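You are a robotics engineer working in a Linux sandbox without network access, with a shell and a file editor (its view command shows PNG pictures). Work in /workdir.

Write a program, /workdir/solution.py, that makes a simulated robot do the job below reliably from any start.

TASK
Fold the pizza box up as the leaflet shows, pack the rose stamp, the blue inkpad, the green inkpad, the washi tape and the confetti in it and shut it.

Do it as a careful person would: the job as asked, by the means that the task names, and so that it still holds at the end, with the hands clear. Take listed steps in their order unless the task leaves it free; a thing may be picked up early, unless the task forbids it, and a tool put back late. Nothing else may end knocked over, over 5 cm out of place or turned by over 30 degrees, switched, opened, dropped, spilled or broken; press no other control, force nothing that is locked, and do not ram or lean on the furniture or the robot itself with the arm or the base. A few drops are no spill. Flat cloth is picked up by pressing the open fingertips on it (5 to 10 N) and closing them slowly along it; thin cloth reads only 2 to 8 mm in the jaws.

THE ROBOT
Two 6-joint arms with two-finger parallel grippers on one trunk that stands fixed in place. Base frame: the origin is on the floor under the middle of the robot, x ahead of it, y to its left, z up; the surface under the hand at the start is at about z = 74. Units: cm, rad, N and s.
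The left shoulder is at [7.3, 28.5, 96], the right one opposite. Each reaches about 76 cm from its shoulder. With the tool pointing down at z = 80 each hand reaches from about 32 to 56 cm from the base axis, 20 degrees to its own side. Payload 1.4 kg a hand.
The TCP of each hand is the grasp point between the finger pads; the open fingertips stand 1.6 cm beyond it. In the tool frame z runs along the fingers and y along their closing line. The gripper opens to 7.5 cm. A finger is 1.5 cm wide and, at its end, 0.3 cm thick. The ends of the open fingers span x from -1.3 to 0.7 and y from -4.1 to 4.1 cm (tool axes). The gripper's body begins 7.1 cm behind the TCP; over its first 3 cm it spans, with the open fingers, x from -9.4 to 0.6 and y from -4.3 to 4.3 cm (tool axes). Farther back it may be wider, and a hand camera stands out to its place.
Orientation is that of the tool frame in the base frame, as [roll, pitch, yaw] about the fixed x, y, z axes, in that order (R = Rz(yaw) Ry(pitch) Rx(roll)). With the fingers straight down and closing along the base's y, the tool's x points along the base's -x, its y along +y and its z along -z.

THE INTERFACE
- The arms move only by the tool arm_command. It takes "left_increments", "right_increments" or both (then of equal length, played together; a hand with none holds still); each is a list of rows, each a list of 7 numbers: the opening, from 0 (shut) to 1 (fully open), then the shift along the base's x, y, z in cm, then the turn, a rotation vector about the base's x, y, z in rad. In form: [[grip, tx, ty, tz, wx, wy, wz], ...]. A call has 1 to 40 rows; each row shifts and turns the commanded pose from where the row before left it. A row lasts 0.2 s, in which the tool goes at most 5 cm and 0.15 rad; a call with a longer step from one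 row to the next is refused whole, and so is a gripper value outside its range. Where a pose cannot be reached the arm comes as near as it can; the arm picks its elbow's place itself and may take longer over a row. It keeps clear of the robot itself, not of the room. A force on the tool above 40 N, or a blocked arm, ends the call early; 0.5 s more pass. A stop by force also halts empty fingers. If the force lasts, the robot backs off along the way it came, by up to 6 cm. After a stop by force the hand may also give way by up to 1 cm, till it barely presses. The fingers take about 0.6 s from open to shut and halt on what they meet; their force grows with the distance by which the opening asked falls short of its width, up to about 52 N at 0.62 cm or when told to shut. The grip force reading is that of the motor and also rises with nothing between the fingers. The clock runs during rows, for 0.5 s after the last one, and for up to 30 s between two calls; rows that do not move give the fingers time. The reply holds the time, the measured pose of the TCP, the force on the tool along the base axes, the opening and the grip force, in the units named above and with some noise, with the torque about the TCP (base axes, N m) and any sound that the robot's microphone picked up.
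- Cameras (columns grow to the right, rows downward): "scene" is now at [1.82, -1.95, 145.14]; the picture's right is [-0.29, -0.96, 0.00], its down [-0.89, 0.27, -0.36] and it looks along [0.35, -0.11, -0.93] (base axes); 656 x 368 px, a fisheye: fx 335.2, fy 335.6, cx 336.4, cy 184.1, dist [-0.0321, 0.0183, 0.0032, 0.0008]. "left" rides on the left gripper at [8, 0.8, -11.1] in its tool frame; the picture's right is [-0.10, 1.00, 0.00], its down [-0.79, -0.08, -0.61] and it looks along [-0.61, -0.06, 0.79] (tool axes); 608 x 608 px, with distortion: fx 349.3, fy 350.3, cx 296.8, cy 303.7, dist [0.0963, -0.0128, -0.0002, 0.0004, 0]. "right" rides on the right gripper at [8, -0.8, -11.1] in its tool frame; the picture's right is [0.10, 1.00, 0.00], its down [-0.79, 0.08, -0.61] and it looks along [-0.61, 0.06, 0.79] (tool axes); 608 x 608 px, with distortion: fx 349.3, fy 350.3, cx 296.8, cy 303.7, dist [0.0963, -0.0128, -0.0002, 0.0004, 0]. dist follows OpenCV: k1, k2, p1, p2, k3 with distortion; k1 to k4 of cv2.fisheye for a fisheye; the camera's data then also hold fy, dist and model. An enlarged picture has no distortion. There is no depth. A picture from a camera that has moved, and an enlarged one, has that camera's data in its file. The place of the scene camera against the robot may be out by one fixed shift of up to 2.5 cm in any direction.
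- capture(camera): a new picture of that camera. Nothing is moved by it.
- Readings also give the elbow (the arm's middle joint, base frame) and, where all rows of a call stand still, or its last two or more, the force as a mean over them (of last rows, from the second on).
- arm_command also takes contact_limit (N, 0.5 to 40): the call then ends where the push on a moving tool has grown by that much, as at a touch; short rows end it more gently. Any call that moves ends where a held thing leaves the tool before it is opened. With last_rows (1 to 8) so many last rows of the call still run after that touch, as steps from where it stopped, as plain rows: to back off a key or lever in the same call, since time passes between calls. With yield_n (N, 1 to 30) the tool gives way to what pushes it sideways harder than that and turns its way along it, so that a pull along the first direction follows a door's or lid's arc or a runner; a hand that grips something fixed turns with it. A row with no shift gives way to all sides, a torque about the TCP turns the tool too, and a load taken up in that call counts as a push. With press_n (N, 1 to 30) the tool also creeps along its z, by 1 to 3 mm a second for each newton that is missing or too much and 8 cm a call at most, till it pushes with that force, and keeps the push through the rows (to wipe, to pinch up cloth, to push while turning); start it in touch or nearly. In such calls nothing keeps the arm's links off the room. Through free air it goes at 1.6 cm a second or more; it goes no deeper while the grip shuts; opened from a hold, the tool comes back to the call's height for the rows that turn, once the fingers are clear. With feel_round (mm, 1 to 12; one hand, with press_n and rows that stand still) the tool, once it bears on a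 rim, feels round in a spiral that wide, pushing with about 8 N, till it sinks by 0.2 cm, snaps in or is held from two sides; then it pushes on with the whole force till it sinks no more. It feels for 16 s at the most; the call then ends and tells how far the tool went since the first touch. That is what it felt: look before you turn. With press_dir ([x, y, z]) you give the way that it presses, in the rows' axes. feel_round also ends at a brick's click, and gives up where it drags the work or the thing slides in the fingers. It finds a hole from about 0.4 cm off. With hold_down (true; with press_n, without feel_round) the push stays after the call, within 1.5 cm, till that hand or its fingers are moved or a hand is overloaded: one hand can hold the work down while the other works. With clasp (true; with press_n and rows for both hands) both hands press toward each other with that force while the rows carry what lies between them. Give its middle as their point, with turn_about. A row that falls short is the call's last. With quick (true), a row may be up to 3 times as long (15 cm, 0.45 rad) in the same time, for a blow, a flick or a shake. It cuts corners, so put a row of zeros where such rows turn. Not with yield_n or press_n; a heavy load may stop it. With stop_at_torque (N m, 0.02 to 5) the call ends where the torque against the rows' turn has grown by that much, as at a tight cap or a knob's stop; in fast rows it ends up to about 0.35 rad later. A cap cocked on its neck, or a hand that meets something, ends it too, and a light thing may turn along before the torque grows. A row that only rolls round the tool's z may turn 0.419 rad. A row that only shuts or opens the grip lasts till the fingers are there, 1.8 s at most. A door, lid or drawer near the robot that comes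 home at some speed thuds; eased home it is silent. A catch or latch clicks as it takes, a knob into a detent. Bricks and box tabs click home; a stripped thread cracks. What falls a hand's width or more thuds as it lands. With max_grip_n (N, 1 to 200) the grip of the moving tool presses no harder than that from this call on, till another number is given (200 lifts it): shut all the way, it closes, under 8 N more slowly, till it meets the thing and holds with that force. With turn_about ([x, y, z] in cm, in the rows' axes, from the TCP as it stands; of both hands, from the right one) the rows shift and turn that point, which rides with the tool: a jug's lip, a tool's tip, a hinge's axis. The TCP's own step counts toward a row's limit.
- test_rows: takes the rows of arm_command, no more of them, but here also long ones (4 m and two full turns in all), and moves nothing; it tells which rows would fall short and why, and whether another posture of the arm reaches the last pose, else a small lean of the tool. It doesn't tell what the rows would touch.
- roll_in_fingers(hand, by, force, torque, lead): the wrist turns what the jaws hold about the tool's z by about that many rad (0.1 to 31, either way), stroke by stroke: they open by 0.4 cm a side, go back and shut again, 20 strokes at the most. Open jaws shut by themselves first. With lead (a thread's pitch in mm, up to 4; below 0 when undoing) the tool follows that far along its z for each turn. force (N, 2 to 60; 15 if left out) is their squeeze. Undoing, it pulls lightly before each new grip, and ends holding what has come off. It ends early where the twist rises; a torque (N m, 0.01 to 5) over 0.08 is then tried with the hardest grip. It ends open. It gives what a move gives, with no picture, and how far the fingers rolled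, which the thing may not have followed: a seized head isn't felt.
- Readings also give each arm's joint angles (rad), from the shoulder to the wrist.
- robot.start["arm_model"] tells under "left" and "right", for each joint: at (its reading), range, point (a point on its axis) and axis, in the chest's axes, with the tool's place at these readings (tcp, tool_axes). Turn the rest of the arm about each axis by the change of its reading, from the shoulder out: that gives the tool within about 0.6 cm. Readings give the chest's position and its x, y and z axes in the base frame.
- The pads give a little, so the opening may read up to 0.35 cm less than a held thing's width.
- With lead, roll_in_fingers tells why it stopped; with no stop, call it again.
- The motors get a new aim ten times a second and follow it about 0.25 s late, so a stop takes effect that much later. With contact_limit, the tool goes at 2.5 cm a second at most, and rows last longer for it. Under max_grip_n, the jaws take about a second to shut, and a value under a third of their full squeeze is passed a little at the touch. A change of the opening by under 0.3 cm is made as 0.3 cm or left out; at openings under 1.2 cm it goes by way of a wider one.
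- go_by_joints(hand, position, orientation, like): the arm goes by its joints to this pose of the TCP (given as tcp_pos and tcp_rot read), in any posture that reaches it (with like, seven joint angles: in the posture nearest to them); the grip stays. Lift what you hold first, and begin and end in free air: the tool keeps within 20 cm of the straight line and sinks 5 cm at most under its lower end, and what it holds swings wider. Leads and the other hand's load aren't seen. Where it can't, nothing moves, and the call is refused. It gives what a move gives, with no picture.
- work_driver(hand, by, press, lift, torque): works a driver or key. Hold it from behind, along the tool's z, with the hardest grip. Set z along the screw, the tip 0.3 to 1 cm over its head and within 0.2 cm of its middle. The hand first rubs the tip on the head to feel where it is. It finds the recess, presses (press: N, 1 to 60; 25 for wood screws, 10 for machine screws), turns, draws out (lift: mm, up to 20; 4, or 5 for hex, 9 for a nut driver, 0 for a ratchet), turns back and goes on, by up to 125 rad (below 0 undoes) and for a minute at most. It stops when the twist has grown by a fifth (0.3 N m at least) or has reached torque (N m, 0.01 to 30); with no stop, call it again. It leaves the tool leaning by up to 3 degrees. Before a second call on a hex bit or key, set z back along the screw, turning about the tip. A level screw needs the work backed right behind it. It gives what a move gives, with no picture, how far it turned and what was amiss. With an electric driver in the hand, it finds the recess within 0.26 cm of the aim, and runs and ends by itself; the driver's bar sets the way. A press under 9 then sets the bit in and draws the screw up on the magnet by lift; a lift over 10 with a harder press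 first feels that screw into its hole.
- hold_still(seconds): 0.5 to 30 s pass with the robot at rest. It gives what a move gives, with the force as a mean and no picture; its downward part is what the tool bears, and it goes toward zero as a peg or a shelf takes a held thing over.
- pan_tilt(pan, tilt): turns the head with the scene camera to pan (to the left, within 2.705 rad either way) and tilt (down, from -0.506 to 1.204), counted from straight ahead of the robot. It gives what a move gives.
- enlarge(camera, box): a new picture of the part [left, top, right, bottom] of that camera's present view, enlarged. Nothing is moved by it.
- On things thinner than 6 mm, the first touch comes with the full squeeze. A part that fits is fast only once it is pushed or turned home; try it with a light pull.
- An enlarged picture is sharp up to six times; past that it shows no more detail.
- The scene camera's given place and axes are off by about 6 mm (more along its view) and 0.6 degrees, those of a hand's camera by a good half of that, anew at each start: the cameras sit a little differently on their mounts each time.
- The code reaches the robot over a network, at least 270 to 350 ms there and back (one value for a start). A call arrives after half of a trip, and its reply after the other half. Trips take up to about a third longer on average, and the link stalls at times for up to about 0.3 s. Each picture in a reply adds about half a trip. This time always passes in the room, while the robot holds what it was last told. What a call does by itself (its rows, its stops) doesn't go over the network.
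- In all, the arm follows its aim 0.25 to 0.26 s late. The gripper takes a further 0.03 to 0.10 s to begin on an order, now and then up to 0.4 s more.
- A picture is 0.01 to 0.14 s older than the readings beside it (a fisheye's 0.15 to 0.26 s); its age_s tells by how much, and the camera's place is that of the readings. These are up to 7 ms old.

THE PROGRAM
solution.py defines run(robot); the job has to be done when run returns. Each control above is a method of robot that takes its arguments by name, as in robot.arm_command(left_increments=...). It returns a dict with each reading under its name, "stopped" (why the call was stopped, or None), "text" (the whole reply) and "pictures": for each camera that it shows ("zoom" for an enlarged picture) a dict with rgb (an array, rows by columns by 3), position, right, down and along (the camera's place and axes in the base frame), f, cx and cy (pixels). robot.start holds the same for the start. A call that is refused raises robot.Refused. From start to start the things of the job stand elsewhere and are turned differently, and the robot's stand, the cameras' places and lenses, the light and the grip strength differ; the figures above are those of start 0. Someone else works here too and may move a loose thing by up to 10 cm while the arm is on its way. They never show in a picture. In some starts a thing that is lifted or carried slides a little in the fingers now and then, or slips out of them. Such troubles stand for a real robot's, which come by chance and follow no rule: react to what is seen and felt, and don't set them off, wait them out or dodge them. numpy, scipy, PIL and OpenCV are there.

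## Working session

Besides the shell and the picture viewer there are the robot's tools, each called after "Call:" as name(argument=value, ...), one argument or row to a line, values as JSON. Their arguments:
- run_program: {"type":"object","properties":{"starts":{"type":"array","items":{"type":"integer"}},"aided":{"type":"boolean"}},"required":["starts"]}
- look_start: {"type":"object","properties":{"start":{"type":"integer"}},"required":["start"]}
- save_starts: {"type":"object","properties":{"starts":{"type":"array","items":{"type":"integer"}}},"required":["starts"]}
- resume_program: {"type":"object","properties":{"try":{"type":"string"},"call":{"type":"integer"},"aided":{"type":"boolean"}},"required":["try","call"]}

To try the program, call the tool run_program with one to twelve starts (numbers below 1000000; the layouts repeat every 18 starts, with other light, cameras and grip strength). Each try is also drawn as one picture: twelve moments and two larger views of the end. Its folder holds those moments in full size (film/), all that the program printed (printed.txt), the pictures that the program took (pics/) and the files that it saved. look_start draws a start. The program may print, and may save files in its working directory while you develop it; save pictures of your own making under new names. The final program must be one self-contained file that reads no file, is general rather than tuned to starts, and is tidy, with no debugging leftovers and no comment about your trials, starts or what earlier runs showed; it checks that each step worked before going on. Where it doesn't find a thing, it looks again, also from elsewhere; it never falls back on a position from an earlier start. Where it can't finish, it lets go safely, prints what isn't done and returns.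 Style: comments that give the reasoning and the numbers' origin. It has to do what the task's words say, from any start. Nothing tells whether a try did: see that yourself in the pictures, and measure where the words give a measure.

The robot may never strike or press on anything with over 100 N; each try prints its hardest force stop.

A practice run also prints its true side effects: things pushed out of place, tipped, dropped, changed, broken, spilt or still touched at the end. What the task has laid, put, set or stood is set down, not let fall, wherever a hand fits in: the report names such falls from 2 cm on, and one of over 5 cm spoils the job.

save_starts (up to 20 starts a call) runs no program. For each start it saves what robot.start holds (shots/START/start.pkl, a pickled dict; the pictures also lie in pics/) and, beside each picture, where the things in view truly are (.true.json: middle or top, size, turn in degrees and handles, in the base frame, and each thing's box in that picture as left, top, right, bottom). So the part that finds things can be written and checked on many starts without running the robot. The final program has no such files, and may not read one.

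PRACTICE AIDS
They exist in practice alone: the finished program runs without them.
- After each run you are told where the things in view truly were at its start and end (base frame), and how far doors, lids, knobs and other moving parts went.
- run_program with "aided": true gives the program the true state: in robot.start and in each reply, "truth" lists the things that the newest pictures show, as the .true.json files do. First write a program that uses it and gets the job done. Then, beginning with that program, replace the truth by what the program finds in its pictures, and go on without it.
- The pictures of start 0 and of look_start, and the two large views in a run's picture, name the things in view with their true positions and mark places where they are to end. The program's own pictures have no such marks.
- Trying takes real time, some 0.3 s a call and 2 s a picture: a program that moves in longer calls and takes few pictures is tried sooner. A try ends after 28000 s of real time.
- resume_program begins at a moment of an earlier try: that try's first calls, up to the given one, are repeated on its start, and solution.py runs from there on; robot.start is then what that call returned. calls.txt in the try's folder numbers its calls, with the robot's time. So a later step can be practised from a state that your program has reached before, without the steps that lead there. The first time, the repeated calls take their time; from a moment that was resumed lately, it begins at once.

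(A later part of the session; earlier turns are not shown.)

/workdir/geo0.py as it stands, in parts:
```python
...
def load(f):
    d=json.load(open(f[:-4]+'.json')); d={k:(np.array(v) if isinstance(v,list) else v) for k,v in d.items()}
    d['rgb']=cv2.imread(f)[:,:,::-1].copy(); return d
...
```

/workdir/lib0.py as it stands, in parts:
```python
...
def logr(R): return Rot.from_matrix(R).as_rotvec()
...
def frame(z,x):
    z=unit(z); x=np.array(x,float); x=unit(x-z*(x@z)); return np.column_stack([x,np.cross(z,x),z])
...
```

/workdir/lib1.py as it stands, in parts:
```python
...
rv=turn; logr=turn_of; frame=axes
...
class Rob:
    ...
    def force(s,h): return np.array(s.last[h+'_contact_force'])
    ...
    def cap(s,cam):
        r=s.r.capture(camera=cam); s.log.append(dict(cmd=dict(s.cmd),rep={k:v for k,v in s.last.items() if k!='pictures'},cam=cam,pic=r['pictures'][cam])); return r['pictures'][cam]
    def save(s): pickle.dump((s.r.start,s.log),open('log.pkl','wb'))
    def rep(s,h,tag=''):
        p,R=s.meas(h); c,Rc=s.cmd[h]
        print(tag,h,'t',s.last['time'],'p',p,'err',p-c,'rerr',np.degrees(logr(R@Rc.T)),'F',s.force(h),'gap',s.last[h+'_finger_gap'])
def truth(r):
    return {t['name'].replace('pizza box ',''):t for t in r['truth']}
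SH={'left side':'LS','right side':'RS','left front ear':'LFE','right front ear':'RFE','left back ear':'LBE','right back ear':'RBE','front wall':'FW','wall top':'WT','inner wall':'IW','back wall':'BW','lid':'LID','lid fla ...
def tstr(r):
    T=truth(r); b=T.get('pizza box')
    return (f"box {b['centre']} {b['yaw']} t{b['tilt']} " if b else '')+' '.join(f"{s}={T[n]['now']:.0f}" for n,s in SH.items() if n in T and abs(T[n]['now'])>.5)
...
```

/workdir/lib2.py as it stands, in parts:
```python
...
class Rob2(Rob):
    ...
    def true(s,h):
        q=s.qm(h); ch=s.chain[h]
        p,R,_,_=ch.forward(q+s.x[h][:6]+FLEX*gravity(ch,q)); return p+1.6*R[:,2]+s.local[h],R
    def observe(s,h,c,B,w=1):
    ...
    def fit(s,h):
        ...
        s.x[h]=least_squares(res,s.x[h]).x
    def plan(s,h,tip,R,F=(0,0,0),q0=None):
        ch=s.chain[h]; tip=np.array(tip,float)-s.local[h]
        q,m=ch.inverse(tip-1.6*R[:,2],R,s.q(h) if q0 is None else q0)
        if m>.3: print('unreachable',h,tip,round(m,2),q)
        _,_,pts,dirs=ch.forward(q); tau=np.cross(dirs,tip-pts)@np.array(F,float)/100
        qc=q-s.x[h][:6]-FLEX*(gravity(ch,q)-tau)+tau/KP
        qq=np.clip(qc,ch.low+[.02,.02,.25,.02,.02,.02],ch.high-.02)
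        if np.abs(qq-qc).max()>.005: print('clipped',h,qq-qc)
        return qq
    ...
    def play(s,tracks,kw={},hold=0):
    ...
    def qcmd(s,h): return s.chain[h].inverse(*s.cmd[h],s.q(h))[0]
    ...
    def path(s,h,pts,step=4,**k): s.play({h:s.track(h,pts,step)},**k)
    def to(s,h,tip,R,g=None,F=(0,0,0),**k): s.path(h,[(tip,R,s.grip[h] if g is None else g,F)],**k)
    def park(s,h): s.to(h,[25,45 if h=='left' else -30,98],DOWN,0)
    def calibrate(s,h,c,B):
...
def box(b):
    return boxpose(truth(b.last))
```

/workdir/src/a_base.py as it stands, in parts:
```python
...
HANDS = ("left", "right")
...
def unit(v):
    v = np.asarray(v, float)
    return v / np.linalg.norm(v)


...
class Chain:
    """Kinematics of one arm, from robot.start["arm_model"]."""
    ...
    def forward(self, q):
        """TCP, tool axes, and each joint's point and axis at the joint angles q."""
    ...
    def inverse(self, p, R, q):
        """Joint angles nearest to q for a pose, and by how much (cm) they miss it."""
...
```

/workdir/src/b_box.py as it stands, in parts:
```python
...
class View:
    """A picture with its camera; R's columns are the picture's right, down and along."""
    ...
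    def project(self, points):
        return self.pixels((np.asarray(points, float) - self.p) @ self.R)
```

View /workdir/w/m.png

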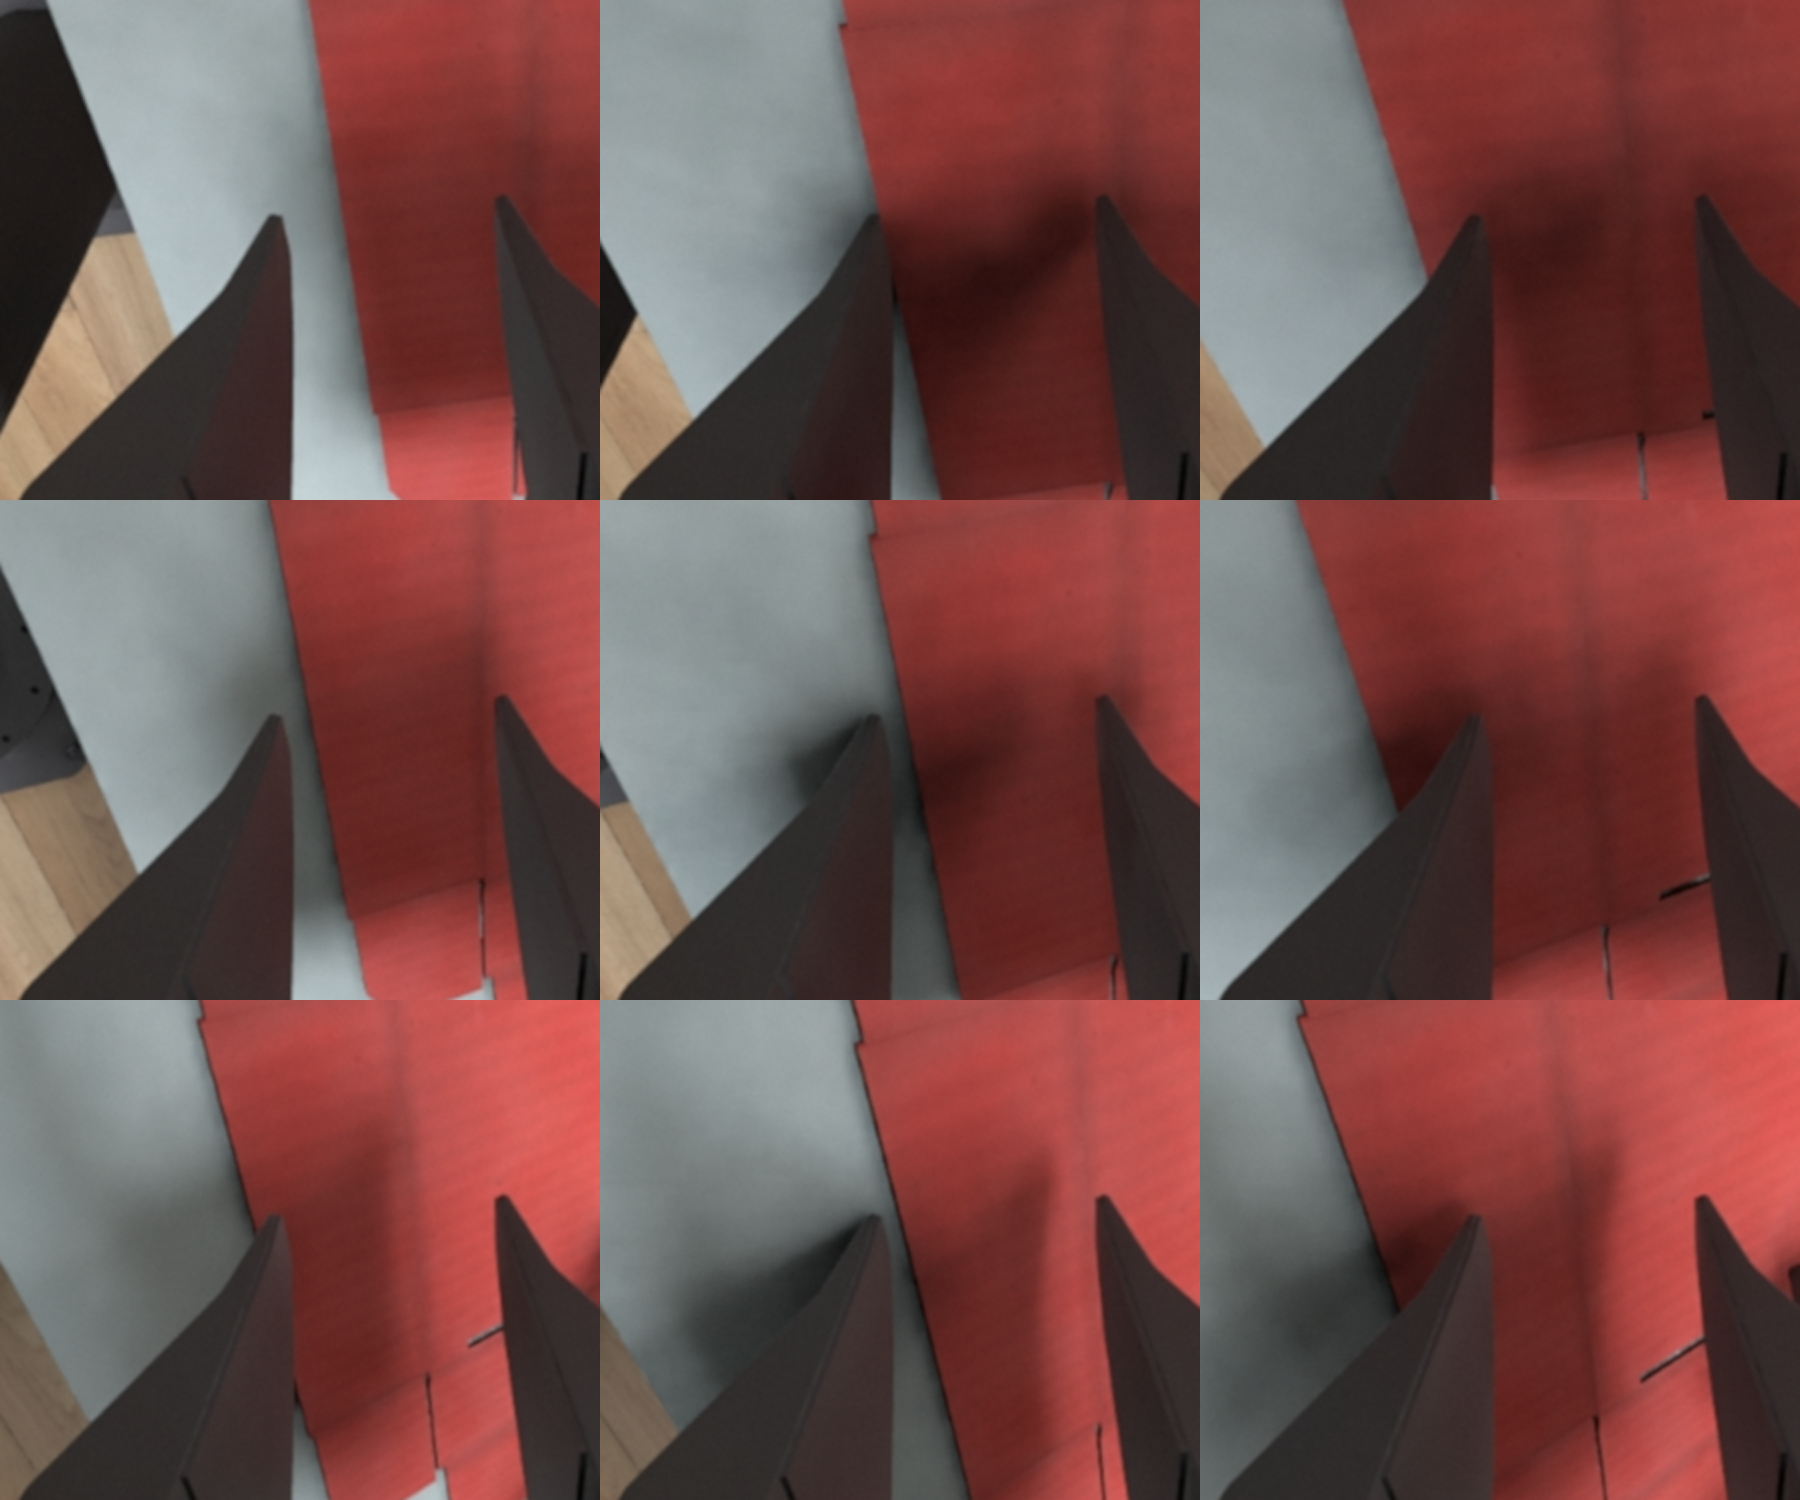

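```bash
cd /workdir && cat > an3.py <<'EOF'
exec(open('an1.py').read().split("if __name__")[0])
np.set_printoptions(precision=3)
start,log=pickle.load(open(sys.argv[1]+'/log.pkl','rb'))
for h in HANDS:
    ch=Chain(start,h); last=None
    for e in log:
        if 'cam' in e: continue
        r=e['rep']; q=np.array(r[h+'_joint angles'])[[0,1,3,4,5,6]]
        qc,m=ch.inverse(*e['cmd'][h],q)
        if last is not None and np.abs(last-qc).max()<.002: continue
        last=qc
        p,R,pts,dirs=ch.forward(q)
        tau=np.cross(dirs,p-pts)@np.array(r[h+'_contact_force'])/100+dirs@np.array(r[h+'_torque'])
        if np.linalg.norm(r[h+'_contact_force'])>4: print(h[0],r['time'],q-qc,tau.round(2))
EOF
python3 an3.py runs/007_start16
```

```text
l 39.5 [ 0.005  0.005  0.002 -0.002  0.003  0.006] [-0.01 -0.25 -1.64 -1.15  0.12 -0.11]
l 92.2 [ 0.005 -0.009 -0.01   0.024 -0.002  0.008] [ 0.08 -1.33 -0.32  0.46 -0.03  0.08]
l 93.5 [ 0.005 -0.017 -0.015  0.025  0.005  0.007] [ 0.29 -1.58 -0.87  0.13 -0.04  0.07]
l 98.3 [ 0.006  0.01   0.017  0.066 -0.036  0.017] [ 0.21  1.06  2.01  1.03 -0.33  0.2 ]
l 109.1 [ 0.006 -0.015 -0.006  0.016  0.003  0.009] [ 0.63 -1.7  -0.8   0.04 -0.11  0.03]
l 110.4 [ 0.006 -0.021 -0.011  0.012  0.015  0.006] [ 0.56 -1.82 -0.22  0.48  0.05  0.08]
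l 113.1 [ 0.021 -0.014  0.013  0.099 -0.033  0.027] [ 1.25 -1.03  1.21  1.19 -0.49  0.24]
l 115.2 [ 0.008  0.004  0.019  0.085 -0.037  0.02 ] [ 0.71  0.87  2.21  1.23 -0.51  0.25]
l 125.6 [ 0.005 -0.033  0.003 -0.002  0.024 -0.008] [ 0.82 -2.34 -0.09  0.07  0.41 -0.  ]
l 128.1 [ 0.035 -0.025  0.026  0.08  -0.003  0.014] [ 2.36 -1.79  2.14  1.22 -0.43  0.31]
r 73.4 [ 0.005  0.001 -0.002 -0.001  0.004 -0.002] [ 0.16 -0.33 -1.32 -0.8  -0.07 -0.04]
r 77.1 [-0.004 -0.011  0.006  0.008  0.005  0.004] [-0.38 -0.25  1.57  1.14  0.06  0.04]
r 80.7 [ 0.    -0.039 -0.006 -0.037  0.002  0.004] [ 0.16 -2.11 -0.74 -0.12 -0.12  0.05]
r 82.4 [ 0.001 -0.061 -0.02  -0.072 -0.001  0.004] [-0.24 -4.98 -2.6  -0.91  0.02  0.03]
r 84.1 [ 0.    -0.094 -0.026 -0.133 -0.003  0.003] [-0.28 -7.36 -3.63 -1.22 -0.02  0.  ]
r 86.0 [ 0.    -0.132 -0.048 -0.183 -0.005  0.001] [  0.   -10.39  -5.51  -1.99  -0.16   0.01]
```

```bash
cd /workdir && sed -i 's/^KP=.*/KP=np.array([80,80,80,10,10,10.])/; s/^FLEX=.*/FLEX=np.radians([.03,.03,.03,.6,.6,.6])/' lib2.py && cat >> lib2.py <<'EOF'
def checkpoint(b,name):
    r=b.r; log=b.log; b.r=None; b.log=[]; print('CHECKPOINT',name,b.last['time']); pickle.dump(b.__dict__,open(name+'.ck','wb')); b.r=r; b.log=log
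def restore(robot,blob):
    import base64
    b=Rob2.__new__(Rob2); b.__dict__=pickle.loads(base64.b64decode(blob)); b.r=robot
    return b
EOF
cat > e4.py <<'EOF'
def run(robot):
    import os
    print(os.getcwd(),os.path.exists('/workdir/lib2.py'))
    b=Rob2(robot)
    c=np.array([42.8,14.5,74.0]); B=rv([0,0,np.radians(0)])
    W=lambda u,v,z: c+B@np.array([u,v,z])
    b.park('left'); b.park('right')
    robot.pan_tilt(pan=0.35,tilt=1.1); sc=robot.capture(camera='scene')['pictures']['scene']
    for h in HANDS:
        b.calibrate(h,c,B); b.park(h)
    b.chain={h:dict(v.__dict__) for h,v in b.chain.items()}; checkpoint(b,'cal'); b.chain={h:Chain(robot.start,h) for h in HANDS}
    d=unit([0.6,0.8,0]); Rh=frame(d*np.sin(.7)+[0,0,-np.cos(.7)],-d)
    b.to('right',W(1,-5,4),Rh); b.to('right',W(1,-5,.6),Rh,step=1)
    for f in [3,6,12]:
        b.to('right',W(1,-5,.5),Rh,F=(0,0,-f),hold=1); b.rep('right',f); print(b.true('right')[0],tstr(b.last))
    for tilt,g in [(0.1,.6),(.3,.6)]:
        c,B=box(b)
        Rl=B@rv([0,-tilt,0])@frame([0,0,-1],[0,1,0])
        yo=-Rl[:,1]*np.sign(Rl[0,1]); off=-yo*g*3.75
        b.to('left',W(-14.3,3,4)+off,Rl,g,hold=3)
        b.to('left',W(-14.3,3,.3)+off,Rl,g,step=.7); b.to('left',W(-14.3,3,.3)+off,Rl,g,F=(0,0,-3),hold=1); b.rep('left','down')
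        b.local['left'][2]-=(b.true('left')[0]-off)[2]-74; print('local',b.local)
        for k,(u,fx,fz) in enumerate([(-13.8,1,0),(-13.3,2,0),(-13.3,5,0)]):
            b.to('left',W(u,3,0)+off,Rl,g,F=(fx,0,fz),hold=1,step=.5); print('in',b.true('left')[0]-off-c,b.force('left'))
        b.cap('left')
        for a in list(range(0,22,2))+[25,30,35,40,50,60]:
            t=np.radians(a); r=5.17
            b.to('left',W(-8.13-r*np.cos(t),3,r*np.sin(t))+off,Rl,g,F=(5*np.cos(t),0,-5*np.sin(t)+1),step=.3); print(a,b.true('left')[0]-off-c,b.force('left'),tstr(b.last))
            if a>=14 and truth(b.last)['left side']['now']<2: break
        b.cap('left')
        b.to('left',W(-15,3,5)+off,Rl,g,hold=3); print('back',tstr(b.last))
        if truth(b.last)['left side']['now']>5: break
    b.save()
EOF
cat src/a_base.py src/b_box.py lib1.py lib2.py lib3.py e4.py > solution.py
```

```text
(no output)
```

Call:
run_program(
  starts=[16],
  aided=true,
)

```text
start 16: the program ran to its end; ended at 131 s after 69 calls; force stops 0; side effects: kit box is still touched; picture: runs/008_start16/film.png
truly, at the start (base frame, cm): pizza box middle [42.8, 14.5, 74.1], turned 0.0 degrees; rose stamp middle [49.5, -10.6, 75.4], turned -85.0 degrees; blue inkpad middle [56.7, -10.4, 75.3], turned -94.0 degrees; green inkpad middle [56.7, -17.6, 75.3], turned -86.0 degrees; washi tape middle [49.5, -17.7, 75.3], turned -90.0 degrees; confetti middle [42.3, -14.0, 75.4], turned -90.0 degrees; pizza box left front ear middle [32.2, 4.8, 74.1], turned to -0.0 degrees (shut 90.0, open 0.0); pizza box left side middle [32.1, 14.5, 74.1], turned to -0.0 degrees (shut 90.0, open 0.0); pizza box front wall middle [42.8, 4.8, 74.1], turned to -0.0 degrees (shut 90.0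, open 0.0); pizza box wall top middle [42.8, 2.0, 74.1], turned to -0.0 degrees (shut 90.0, open 0.0); pizza box inner wall middle [42.8, -0.8, 74.1], turned to -0.0 degrees (shut 90.0, open 0.0); pizza box left back ear middle [32.2, 24.1, 74.1], turned to 0.0 degrees (shut 90.0, open 0.0); pizza box back wall middle [42.8, 24.1, 74.1], turned to -0.0 degrees (shut 90.0, open 0.0); pizza box right front ear middle [53.5, 4.8, 74.1], turned to -0.0 degrees (shut 90.0, open 0.0); pizza box right side middle [53.6, 14.5, 74.1], turned to -0.0 degrees (shut 90.0, open 0.0); pizza box left lid wing middle [33.2, 33.7, 74.1], turned to 0.0 degrees (shut 90.0, open 0.0)
truly, at the end (base frame, cm): pizza box middle [43.2, 14.5, 74.1], turned -2.0 degrees; pizza box inside top [43.2, 14.6, 74.2], turned -2.0 degrees; confetti middle [42.3, -14.0, 75.4], turned -90.0 degrees; pizza box front wall middle [42.9, 4.8, 74.1], turned to 0.0 degrees (shut 90.0, open 0.0); pizza box wall top middle [42.8, 1.9, 74.1], turned to -0.0 degrees (shut 90.0, open 0.0); pizza box left side middle [32.5, 14.8, 74.1], turned to 0.1 degrees (shut 90.0, open 0.0); pizza box inner wall middle [42.7, -0.9, 74.1], turned to -0.0 degrees (shut 90.0, open 0.0); pizza box left back ear middle [32.8, 24.4, 74.1], turned to -0.0 degrees (shut 90.0, open 0.0); pizza box right front ear middle [53.6, 4.4, 74.1], turned to 0.0 degrees (shut 90.0, open 0.0); pizza box left front ear middle [32.2, 5.1, 74.1], turned to 0.0 degrees (shut 90.0, open 0.0); pizza box right side middle [53.9, 14.1, 74.1], turned to 0.0 degrees (shut 90.0, open 0.0); pizza box back wall middle [43.5, 24.1, 74.1], turned to -0.0 degrees (shut 90.0, open 0.0); pizza box left lid wing middle [34.2, 33.9, 74.1], turned to 0.0 degrees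 (shut 90.0, open 0.0); pizza box right back ear middle [54.2, 23.7, 74.1], turned to -0.0 degrees (shut 90.0, open 0.0); pizza box lid middle [43.8, 33.3, 74.1], turned to -0.0 degrees (shut 90.0, open 0.0); gift goods tray middle [49.5, -14.0, 74.6], turned -90.0 degrees
truly, parts that move: pizza box left front ear turns from 90 (shut) to 0 (open) degrees: -0 at the start, -0 to -0 on the way, 0 at the end; pizza box left side turns from 90 (shut) to 0 (open) degrees: -0 at the start, -0 to 6 on the way, 0.1 at the end; pizza box front wall turns from 90 (shut) to 0 (open) degrees: -0 at the start, -0 to -0 on the way, 0 at the end; pizza box wall top turns from 90 (shut) to 0 (open) degrees: -0 at the start, -0 to -0 on the way, -0 at the end; pizza box inner wall turns from 90 (shut) to 0 (open) degrees: -0 at the start, -0 to -0 on the way, -0 at the end; pizza box left back ear turns from 90 (shut) to 0 (open) degrees: 0 at the start, 0 to 0 on the way, -0 at the end; pizza box back wall turns from 90 (shut) to 0 (open) degrees: -0 at the start, -0 to -0 on the way, -0 at the end; pizza box right front ear turns from 90 (shut) to 0 (open) degrees: -0 at the start, -0 to -0 on the way, 0 at the end
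.29  1.58 -0.95] [ 0.    0.17 -0.09] 6
right cal [ 0.54 -0.16 -0.32 -0.83  0.36  2.07] [0.04 0.15 0.05] 6
CHECKPOINT cal 73.4
3 right t 80.1 p [43.24  7.72 75.67] err [1.07 0.88 1.89] rerr [ 2.57 -2.53 -0.2 ] F [-2.5 -2.   3.6] gap 0.0
[43.58  9.03 74.47] box [42.8, 14.5, 74.1] 0.0 t0 
6 right t 81.4 p [43.14  7.77 75.6 ] err [2.32 2.34 3.58] rerr [ 5.44 -5.57 -0.12] F [-0.1 -0.6  6.6] gap 0.0
[43.48  9.08 74.4 ] box [42.8, 14.5, 74.1] 0.0 t0 
12 right t 82.9 p [43.09  7.51 75.4 ] err [5.15 5.04 6.47] rerr [ 11.41 -11.26   0.01] F [-0.4  1.3 12.9] gap 0.0
[43.43  8.81 74.19] box [42.8, 14.5, 74.1] 0.0 t0 
down left t 90.1 p [30.23 17.64 75.6 ] err [ 0.37 -0.06  0.42] rerr [-0.21 -0.87  0.08] F [-0.5  0.6  3.3] gap 4.5
local {'left': array([ 0.  ,  0.  , -0.32]), 'right': array([0., 0., 0.])}
in [-13.19   2.66   0.28] [-0.1  0.3 -0.6]
in [-13.11   2.91   0.12] [-1.9  0.8  1. ]
in [-12.66   3.16   0.25] [-3.9  1.  -0.6]
0 [-12.64   3.15   0.25] [-5.7  1.3 -0.1] box [43.2, 14.5, 74.1] -2.0 t0 LS=1
2 [-12.64   3.19   0.33] [-3.5  0.7 -0.2] box [43.2, 14.5, 74.1] -2.0 t0 LS=2
4 [-12.62   3.17   0.46] [-4.5  1.2 -2.4] box [43.2, 14.5, 74.1] -2.0 t0 LS=3
6 [-12.62   3.19   0.6 ] [-4.  1. -2.] box [43.2, 14.5, 74.1] -2.0 t0 LS=5
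8 [-12.61   3.19   0.73] [-3.2  0.  -2.1] box [43.2, 14.5, 74.1] -2.0 t0 LS=6
10 [-10.65   2.36   1.55] [-1.3  0.3 -0.3] box [43.2, 14.5, 74.1] -2.0 t0 
12 [-9.91  1.97  1.95] [ 0.8 -1.4 -0.8] box [43.2, 14.5, 74.1] -2.0 t0 
14 [-9.83  1.93  2.14] [-4.4  2.   0.9] box [43.2, 14.5, 74.1] -2.0 t0 
back box [43.2, 14.5, 74.1] -2.0 t0 
down left t 113.0 p [29.92 18.25 76.  ] err [ 0.18 -0.02  0.31] rerr [-0.16 -0.62 -0.02] F [-0.5 -0.5  0.5] gap 4.5
local {'left': array([ 0.  ,  0.  , -0.41]), 'right': array([0., 0., 0.])}
in [-13.1    3.2    0.37] [-0.6 -0.3  1.3]
in [-11.85   2.9    0.78] [-1.1 -0.4  0.4]
in [-9.76  2.18  1.63] [-0.4 -0.1  1.5]
0 [-9.54  2.17  1.76] [-1.2  1.4 -0.3] box [43.2, 14.5, 74.1] -2.0 t0 
2 [-9.5   2.14  1.92] [ 0.4 -0.6 -3.3] box [43.2, 14.5, 74.1] -2.0 t0 
4 [-9.51  2.1   1.99] [ 0.  -0.7 -0.2] box [43.2, 14.5, 74.1] -2.0 t0 
6 [-9.63  2.16  2.15] [ 0.1 -0.8 -0.6] box [43.2, 14.5, 74.1] -2.0 t0 
8 [-9.58  2.21  2.36] [ 2.  -1.9 -2.7] box [43.2, 14.5, 74.1] -2.0 t0 
10 [-9.55  2.2   2.54] [ 1.3 -2.3 -0.8] box [43.2, 14.5, 74.1] -2.0 t0 
12 [-9.72  2.33  2.53] [-2.5  1.1 -1.8] box [43.2, 14.5, 74.1] -2.0 t0 
14 [-9.75  2.36  2.68] [-0.8  0.2 -0.5] box [43.2, 14.5, 74.1] -2.0 t0 
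back box [43.2, 14.5, 74.1] -2.0 t0
```

```bash
cd /workdir && head -2 runs/008_start16/printed.txt; ls runs/008_start16; grep -n "73.4" runs/008_start16/calls.txt
cat > mk.sh <<'EOF'
#!/bin/bash
# mk.sh exp.py [checkpoint]
cat src/a_base.py src/b_box.py lib1.py lib2.py lib3.py > solution.py
if [ -n "$2" ]; then echo "BLOB='$(base64 -w0 $2)'" >> solution.py; fi
cat $1 >> solution.py
EOF
chmod +x mk.sh
python3 - <<'EOF'
s=open('lib2.py').read()
a=s.index('def checkpoint')
s=s[:a]+'''def checkpoint(b,name):
    d=dict(b.__dict__); d['r']=None; d['log']=[]; d['chain']={h:dict(v.__dict__) for h,v in b.chain.items()}; d['last']={k:v for k,v in b.last.items() if k!='pictures'}
    print('CHECKPOINT',name,b.last['time']); pickle.dump(d,open(name+'.ck','wb'))
def restore(robot,blob):
    import base64
    b=Rob2.__new__(Rob2); b.__dict__=pickle.loads(base64.b64decode(blob)); b.r=robot
    for h in HANDS:
        c=Chain.__new__(Chain); c.__dict__=b.chain[h]; b.chain[h]=c
    return b
'''
s=s.replace("def plan(s,h,tip,R,F=(0,0,0),q0=None):","def plan(s,h,tip,R,F=(0,0,0),q0=None):\n        F=np.array(F,float); M=F[3:] if len(F)>3 else np.zeros(3); F=F[:3]").replace("tau=np.cross(dirs,tip-pts)@np.array(F,float)/100","tau=(np.cross(dirs,tip-pts)@F+dirs@M)/100")
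open('lib2.py','w').write(s)
EOF
cat > e5.py <<'EOF'
def run(robot):
    b=restore(robot,BLOB)
    c=np.array([42.8,14.5,74.0]); B=rv([0,0,np.radians(0)])
    W=lambda u,v,z: c+B@np.array([u,v,z])
    h='left'; sg=1; name='right side'
    def pose(tilt,gap,ui,zi=0):
        # inner fingertip at ui; tilt>0 raises the outer finger
        R=B@rv([0,-sg*tilt,0])@frame([0,0,-1],[0,1,0]); yo=R[:,1]*np.sign(R[:,1]@B[:,0])*sg
        return W(sg*ui,0,zi)+yo*gap/2,R,yo
    for N,G in [(15,6),(20,10)]:
        c,B=box(b)
        tip,R,yo=pose(0,7,6.7,7); b.to(h,tip,R,7/7.5,hold=3); o=b.observe(h,c,B)
        if o: print('pnp-model',o[0]-o[2],np.degrees(logr(o[1]@o[3].T)))
        tip,R,yo=pose(-.035,7,6.8,.8); b.to(h,tip,R,step=2)
        tip,R,yo=pose(-.035,7,6.8,.4); b.to(h,tip,R,F=(0,0,-4),hold=1); b.rep(h,'down')
        b.local[h][2]-=(b.true(h)[0]-yo*3.5)[2]-74.16; print(b.local)
        tip,R,yo=pose(-.035,7,6.8,.16); F=np.array([0,0,-N]); b.to(h,tip,R,F=np.r_[F,np.cross(-yo*2.5,F)],hold=1); b.rep(h,'press'); b.cap(h)
        b.play({h:([b.qcmd(h)],[0])},kw=dict(max_grip_n=G),hold=6); print('gap',b.last[h+'_finger_gap'],b.last[h+'_finger_force'],tstr(b.last)); b.cap(h)
        gap=b.last[h+'_finger_gap']; t,R=b.true(h); ui=sg*((t-yo*gap/2-c)@B)[0]; print('ui',ui)
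        for a in [0,3,6,10,15,20,25,30,40,50]:
            tip,R,yo=pose(np.radians(a),gap,ui,.16); b.to(h,tip,R,F=np.r_[F,np.cross(-yo*gap/2,F)])
            t,R=b.true(h); gap=b.last[h+'_finger_gap']
            print(a,round(np.degrees(np.arcsin(R[0,2])),1),t-yo*gap/2-c,b.force(h),'gap',gap,tstr(b.last))
            if a>=10 and truth(b.last)[name]['now']<2: break
        b.cap(h)
        b.play({h:([b.qcmd(h)],[1])},hold=3); print('open',tstr(b.last))
        tip,R,yo=pose(np.radians(a),7,ui,0.2); b.to(h,tip,R)
        tip,R,yo=pose(np.radians(a),7,ui,6); b.to(h,tip,R); print('back',tstr(b.last))
        if truth(b.last)[name]['now']>5: break
    b.save()
EOF
./mk.sh e5.py runs/008_start16/cal.ck
```

```text
/workdir/runs/008_start16 True
left cal [ 1.05 -1.86  1.1  -1.29  1.58 -0.95] [ 0.    0.17 -0.09] 6
cal.ck
calls.txt
film
film.png
log.pkl
pics
printed.txt
solution.py
30:30 73.4 s arm_command
```

Call:
resume_program(
  try="runs/008_start16",
  call=30,
  aided=true,
)

```text
start 16: the program ran to its end; ended at 137 s after 38 calls; force stops 0; side effects: none; picture: runs/009_start16/film.png
truly, at the start (base frame, cm): pizza box middle [42.8, 14.5, 74.1], turned 0.0 degrees; rose stamp middle [49.5, -10.6, 75.4], turned -85.0 degrees; blue inkpad middle [56.7, -10.4, 75.3], turned -94.0 degrees; green inkpad middle [56.7, -17.6, 75.3], turned -86.0 degrees; washi tape middle [49.5, -17.7, 75.3], turned -90.0 degrees; confetti middle [42.3, -14.0, 75.4], turned -90.0 degrees; pizza box left front ear middle [32.2, 4.8, 74.1], turned to -0.0 degrees (shut 90.0, open 0.0); pizza box left side middle [32.1, 14.5, 74.1], turned to -0.0 degrees (shut 90.0, open 0.0); pizza box front wall middle [42.8, 4.8, 74.1], turned to -0.0 degrees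 (shut 90.0, open 0.0); pizza box wall top middle [42.8, 2.0, 74.1], turned to -0.0 degrees (shut 90.0, open 0.0); pizza box inner wall middle [42.8, -0.8, 74.1], turned to -0.0 degrees (shut 90.0, open 0.0); pizza box left back ear middle [32.2, 24.1, 74.1], turned to 0.0 degrees (shut 90.0, open 0.0); pizza box back wall middle [42.8, 24.1, 74.1], turned to -0.0 degrees (shut 90.0, open 0.0); pizza box right front ear middle [53.5, 4.8, 74.1], turned to -0.0 degrees (shut 90.0, open 0.0); pizza box right side middle [53.6, 14.5, 74.1], turned to -0.0 degrees (shut 90.0, open 0.0); pizza box left lid wing middle [33.2, 33.7, 74.1], turned to 0.0 degrees (shut 90.0, open 0.0)
truly, at the end (base frame, cm): pizza box middle [41.0, 14.7, 74.1], turned -3.0 degrees; rose stamp middle [49.5, -10.6, 75.4], turned -85.0 degrees; pizza box inside top [41.0, 14.8, 74.3], turned -3.0 degrees; blue inkpad middle [56.7, -10.4, 75.3], turned -94.0 degrees; green inkpad middle [56.7, -17.6, 75.3], turned -86.0 degrees; washi tape middle [49.5, -17.7, 75.3], turned -90.0 degrees; confetti middle [42.3, -14.0, 75.4], turned -90.0 degrees; pizza box right side middle [51.7, 14.2, 74.3], turned to 3.4 degrees (shut 90.0, open 0.0); pizza box right back ear middle [52.1, 23.8, 74.3], turned to 0.5 degrees (shut 90.0, open 0.0); pizza box right front ear middle [51.2, 4.5, 74.3], turned to 1.1 degrees (shut 90.0, open 0.0); pizza box back wall middle [41.5, 24.3, 74.1], turned to -0.0 degrees (shut 90.0, open 0.0); pizza box front wall middle [40.5, 5.0, 74.1], turned to 0.0 degrees (shut 90.0, open 0.0); pizza box leaflet middle [74.8, 18.3, 87.3], turned -99.0 degrees; pizza box wall top middle [40.4, 2.2, 74.1], turned to 0.0 degrees (shut 90.0, open 0.0); pizza box inner wall middle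 [40.3, -0.6, 74.1], turned to -0.0 degrees (shut 90.0, open 0.0); pizza box lid middle [41.9, 33.5, 74.1], turned to 0.0 degrees (shut 90.0, open 0.0)
truly, parts that move: pizza box left front ear turns from 90 (shut) to 0 (open) degrees: -0 at the start, -0 to -0 on the way, -0 at the end; pizza box left side turns from 90 (shut) to 0 (open) degrees: -0 at the start, -0 to 0.2 on the way, 0.2 at the end; pizza box front wall turns from 90 (shut) to 0 (open) degrees: -0 at the start, -0 to 0.2 on the way, 0 at the end; pizza box wall top turns from 90 (shut) to 0 (open) degrees: -0 at the start, -0 to -0 on the way, 0 at the end; pizza box inner wall turns from 90 (shut) to 0 (open) degrees: -0 at the start, -0 to -0 on the way, -0 at the end; pizza box left back ear turns from 90 (shut) to 0 (open) degrees: 0 at the start, 0 to 0.1 on the way, 0.1 at the end; pizza box back wall turns from 90 (shut) to 0 (open) degrees: -0 at the start, -0 to 0.2 on the way, -0 at the end; pizza box right front ear turns from 90 (shut) to 0 (open) degrees: -0 at the start, -0 to 1.2 on the way, 1.1 at the end
.9   0.03] F [ 2.5 -1.   5.3] gap 6.99
{'left': array([ 0.  ,  0.  , -0.76]), 'right': array([0., 0., 0.])}
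press left t 82.7 p [52.62 15.   75.42] err [1.33 0.17 5.19] rerr [ 1.42 -3.32 -0.03] F [-3.   0.6 14.5] gap 6.99
gap 6.51 9.3 box [42.8, 14.5, 74.1] 0.0 t0 RS=1
ui 6.863336466111811
0 0.1 [ 6.8  -0.18  0.03] [ 3.4 -2.3 16.5] gap 6.51 box [42.8, 14.5, 74.1] 0.0 t0 RS=3
3 2.7 [ 6.76 -0.16 -0.01] [ 4.9 -1.3 15.6] gap 6.48 box [42.8, 14.5, 74.1] 0.0 t0 RS=7
6 5.6 [ 6.71 -0.15 -0.03] [ 3.7 -1.6 15.3] gap 6.45 box [42.8, 14.5, 74.1] 0.0 t0 RS=11
10 9.3 [ 6.66 -0.14 -0.03] [ 4.1 -2.5 14.5] gap 6.42 box [42.8, 14.5, 74.1] 0.0 t0 RS=16
15 13.3 [ 7.1   0.01 -0.15] [-3.4  0.2 17.9] gap 4.41 box [42.9, 14.5, 74.1] 0.0 t0 RS=4
20 18.5 [ 7.22 -0.12 -0.15] [ 2.4  0.3 13.6] gap 2.61 box [43.2, 14.4, 74.1] 0.0 t0 RS=4
25 22.8 [ 7.32 -0.01 -0.23] [-1.  -0.3 11.5] gap 0.0 box [43.5, 14.4, 74.1] 0.0 t0 RS=4
30 29.7 [ 7.09 -0.02 -0.34] [ 4.6 -1.2 11.8] gap 0.0 box [43.3, 14.4, 74.1] 0.0 t0 RS=4
NOTE ['stopped in row 1 (left hand): the arm was blocked (hand on something outside); the commanded pose is now the measured one']
40 42.0 [ 7.93 -0.04  0.59] [ 0.6 -1.  -1.7] gap 0.0 box [43.1, 14.4, 74.1] 0.0 t0 RS=4
NOTE ['stopped in row 4 (left hand): the arm was blocked (hand on something outside); the commanded pose is now the measured one']
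50 51.3 [7.88 0.07 0.81] [ 1.   0.1 -1.6] gap 0.0 box [43.0, 14.4, 74.1] 0.0 t0 RS=4
open box [42.8, 14.2, 74.1] 0.0 t0 RS=4
back box [42.3, 14.3, 74.1] -1.0 t0 RS=4
pnp-model [-0.21  0.16 -0.2 ] [-1.42  0.39 -0.26]
down left t 116.4 p [51.2  14.65 75.98] err [-0.44 -0.02  1.63] rerr [-0.08  1.88 -1.28] F [-5.3  0.9 10.4] gap 6.87
{'left': array([ 0.  ,  0.  , -1.11]), 'right': array([0., 0., 0.])}
press left t 118.0 p [51.11 14.56 75.75] err [0.88 0.16 6.82] rerr [ 1.85 -0.71 -0.75] F [-8.9  2.8 24.1] gap 6.84
gap 1.53 6.9 box [42.3, 14.3, 74.2] -1.0 t1 RFE=1
ui 10.66171678366802
0 -1.5 [10.67 -0.35 -0.51] [-4.1  0.3 23.6] gap 1.5 box [42.3, 14.3, 74.2] -1.0 t1 RFE=1
3 0.0 [10.79 -0.34 -0.61] [ 1.3 -1.1 22.6] gap 0.0 box [42.4, 14.3, 74.2] -1.0 t1 RFE=1
6 3.5 [10.6  -0.4  -0.69] [ 3.8 -1.7 23.2] gap 0.0 box [42.4, 14.3, 74.2] -1.0 t1 RFE=1
10 7.2 [10.44 -0.38 -0.74] [ 2.8  0.3 23.5] gap 0.0 box [42.4, 14.3, 74.2] -1.0 t1 RFE=1
NOTE ['stopped in row 4 (left hand): the arm was blocked (hand on something outside); the commanded pose is now the measured one']
open box [42.6, 14.3, 74.1] 0.0 t0 RS=2
back box [41.0, 14.7, 74.1] -3.0 t0 RS=3
```

```bash
cd /workdir && cat > an5.py <<'EOF'
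exec(open('an1.py').read().split("if __name__")[0])
ims=[]
for i in range(18):
    d=pickle.load(open(f'shots/{i}/start.pkl','rb')); v=View(d['pictures']['scene'])
    y,x=np.meshgrid(np.arange(70,-45,-1/3),np.arange(90,0,-1/3))
    q=v.project(np.stack([x,y,np.full_like(x,74)],-1)).astype(np.float32)
    im=cv2.remap(v.rgb[:,:,::-1].copy(),q[...,0],q[...,1],cv2.INTER_LINEAR)
    for X in range(10,90,10): cv2.line(im,(0,(90-X)*3),(8,(90-X)*3),(0,255,255)); cv2.line(im,(205,(90-X)*3),(215,(90-X)*3),(0,255,255))
    cv2.putText(im,str(i),(10,20),0,.7,(0,255,255),2); ims.append(im)
cv2.imwrite('w/m.png',np.vstack([np.hstack(ims[i:i+6]) for i in (0,6,12)]))
ch=Chain(d,'left')
print('max lean away from the robot (deg), tip on the table, by radius; roll 0 / 90')
for r in range(15,62,5):
    out=[]
    for x in ([-1,0,0],[0,1,0]):
        ok=[]
        for lean in range(-90,70,2):
            z=np.array([-np.sin(np.radians(lean)),0,-np.cos(np.radians(lean))]); R=frame(z,np.array(x)+[0,0,1e-3])
            q,m=ch.inverse(np.array([6+r,30,74])-1.6*z,R,[0,.6,1.6,.8,1.57,0 if x[0] else 1.5])
            if m<.05 and q[2]>.3: ok.append(lean)
        out.append((min(ok),max(ok)) if ok else None)
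    print(r,out)
EOF
python3 an5.py
```

```text
max lean away from the robot (deg), tip on the table, by radius; roll 0 / 90
15 [(-20, 68), (-90, 68)]
20 [(-30, 60), (-24, 62)]
25 [(-42, 48), (-36, 52)]
30 [(-54, 38), (-48, 42)]
35 [(-60, 30), (-54, 34)]
40 [(-66, 20), (-60, 26)]
45 [(-70, 8), (-66, 16)]
50 [(-76, -4), (-72, 4)]
55 [(-82, -14), (-80, -6)]
60 [(-88, -26), (-88, -16)]
```

View /workdir/w/m.png

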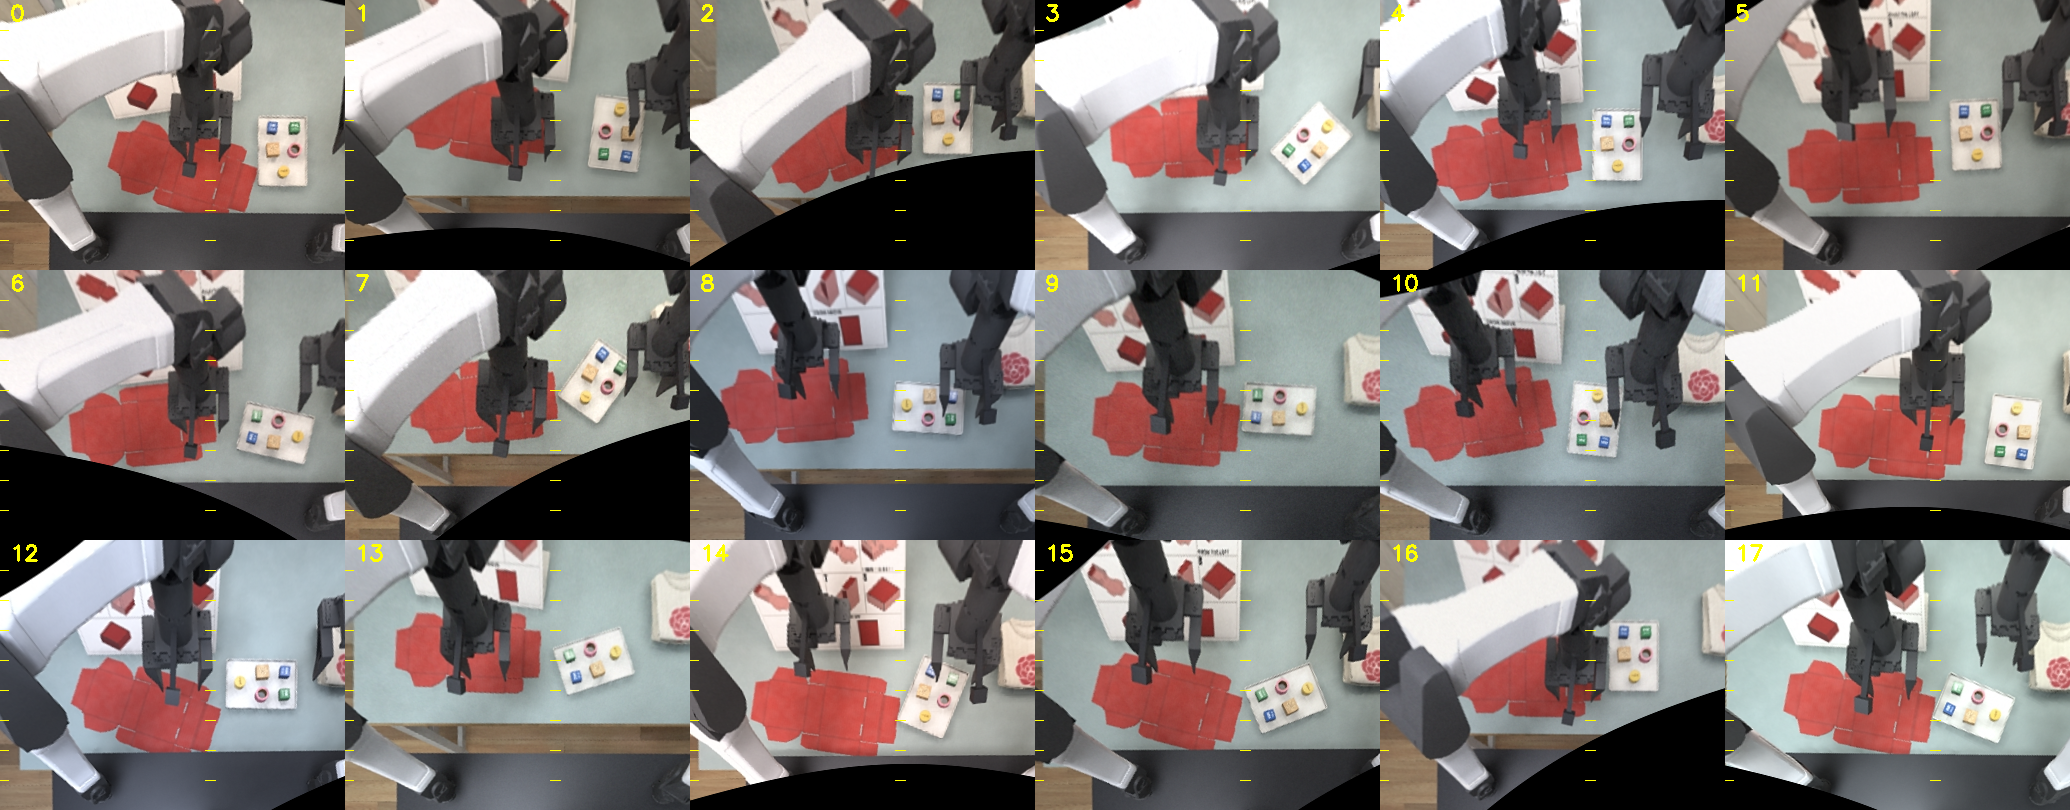

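```bash
cd /workdir && head -3 runs/009_start16/printed.txt | cut -c1-200
cat > e5.py <<'EOF'
def run(robot):
    b=restore(robot,BLOB)
    c=np.array([42.8,14.5,74.0]); B=rv([0,0,np.radians(0)])
    W=lambda u,v,z: c+B@np.array([u,v,z])
    h='left'; sg=-1; name='left side'
    def pose(tilt,gap,ui,zi=0):
        R=B@rv([0,-sg*tilt,0])@frame([0,0,-1],[0,1,0]); yo=R[:,1]*np.sign(R[:,1]@B[:,0])*sg
        return W(sg*ui,0,zi)+yo*gap/2,R,yo
    def grip(g,G=200,hold=3): b.play({h:([b.qcmd(h)],[g])},kw=dict(max_grip_n=G),hold=hold)
    ang=lambda: truth(b.last)[name]['now']
    N,G=15,8; F=np.array([0,0,-N])
    for it in range(4):
        c,B=box(b); a0=ang()
        if a0>50: break
        tip,R,yo=pose(0,7.4,6.8,7); b.to(h,tip,R,7.4/7.5,hold=2); b.local[h]*=0; o=b.observe(h,c,B) if it==0 else None
        if o: print('pnp-model',o[0]-o[2],np.degrees(logr(o[1]@o[3].T))); b.fit(h)
        tip,R,yo=pose(-.035,7.4,6.8,1); b.to(h,tip,R,step=2)
        tip,R,yo=pose(-.035,7.4,6.8,.4); b.to(h,tip,R,F=(0,0,-5),hold=1); b.rep(h,'down')
        b.local[h][2]-=(b.true(h)[0]-yo*3.7)[2]-74.16; print(b.local[h])
        tip,R,yo=pose(-.035,7.4,6.8,.16); b.to(h,tip,R,F=np.r_[F,np.cross(-yo*2.5,F)],hold=1)
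        grip(0,G,5); print('gap',b.last[h+'_finger_gap'],b.last[h+'_finger_force'],tstr(b.last)); b.cap(h)
        gap=b.last[h+'_finger_gap']; t,R=b.true(h); ui=sg*((t-yo*gap/2-c)@B)[0]; print('ui',ui)
        pts=[]
        for a in [2,8,14,20,26]:
            tip,R,yo=pose(np.radians(a),gap,ui,.16); pts.append((tip,R,0,np.r_[F,np.cross(-yo*gap/2,F)]))
        b.path(h,pts); t,R=b.true(h); gap=b.last[h+'_finger_gap']
        print(a,round(np.degrees(np.arcsin(R[0,2])),1),t-yo*gap/2-c,b.force(h),'gap',gap,tstr(b.last)); b.cap(h)
        tip,R,yo=pose(np.radians(a),gap,ui,0.5); b.to(h,tip,R)
        grip(1); print('open',tstr(b.last))
        tip,R,yo=pose(np.radians(a),7.4,ui,7); b.to(h,tip,R); print('back',tstr(b.last))
    c,B=box(b)
    if ang()>35:
        tip,R,yo=pose(0,7.4,6.5,7); b.to(h,tip,R,7.4/7.5)
        tip,R,yo=pose(0,7.4,6.5,.16); b.to(h,tip,R,step=2); b.to(h,tip,R,F=np.r_[F,np.cross(-yo*3.7,F)])
        for gap in [6,5,4,3,2,1.6]:
            tip,R,yo=pose(-.03,gap,6.5,.16); b.to(h,tip,R,gap/7.5,F=np.r_[F,np.cross(-yo*gap/2,F)],hold=1); print('close',b.last[h+'_finger_gap'],b.last[h+'_finger_force'],b.force(h),tstr(b.last))
        b.cap(h)
        for a in [0,15,30,40]:
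            c,B=box(b)
            tip,R,yo=pose(0,0,7.8,2); b.to(h,tip,R,.4); grip(0,15)
            t=np.radians(a); tip,R,yo=pose(t,0,8.13-2*np.sin(t),2*np.cos(t)); b.to(h,tip,R,hold=1); print('over',a,b.force(h),tstr(b.last))
            tip,R,yo=pose(t/3,0,8.13-2*np.sin(t/3),2*np.cos(t/3)); b.to(h,tip,R,.6,hold=3); print('  free',tstr(b.last))
        b.cap(h)
        b.to(h,W(-8,0,9),R,1); print(tstr(b.last)); print(tstr(robot.hold_still(seconds=30)))
    b.save()
EOF
./mk.sh e5.py runs/008_start16/cal.ck
cat > lastrun.sh <<'EOF'
#!/bin/bash
ls -d runs/* | tail -1
EOF
chmod +x lastrun.sh
```

```text
pnp-model [-0.3   0.16 -0.67] [-0.72  0.04  0.19]
down left t 81.5 p [52.69 15.04 75.58] err [ 0.59 -0.02  2.01] rerr [ 0.27 -1.9   0.03] F [ 2.5 -1.   5.3] gap 6.99
{'left': array([ 0.  ,  0.  , -0.76]), 'right': array([0., 0., 0.])}
```

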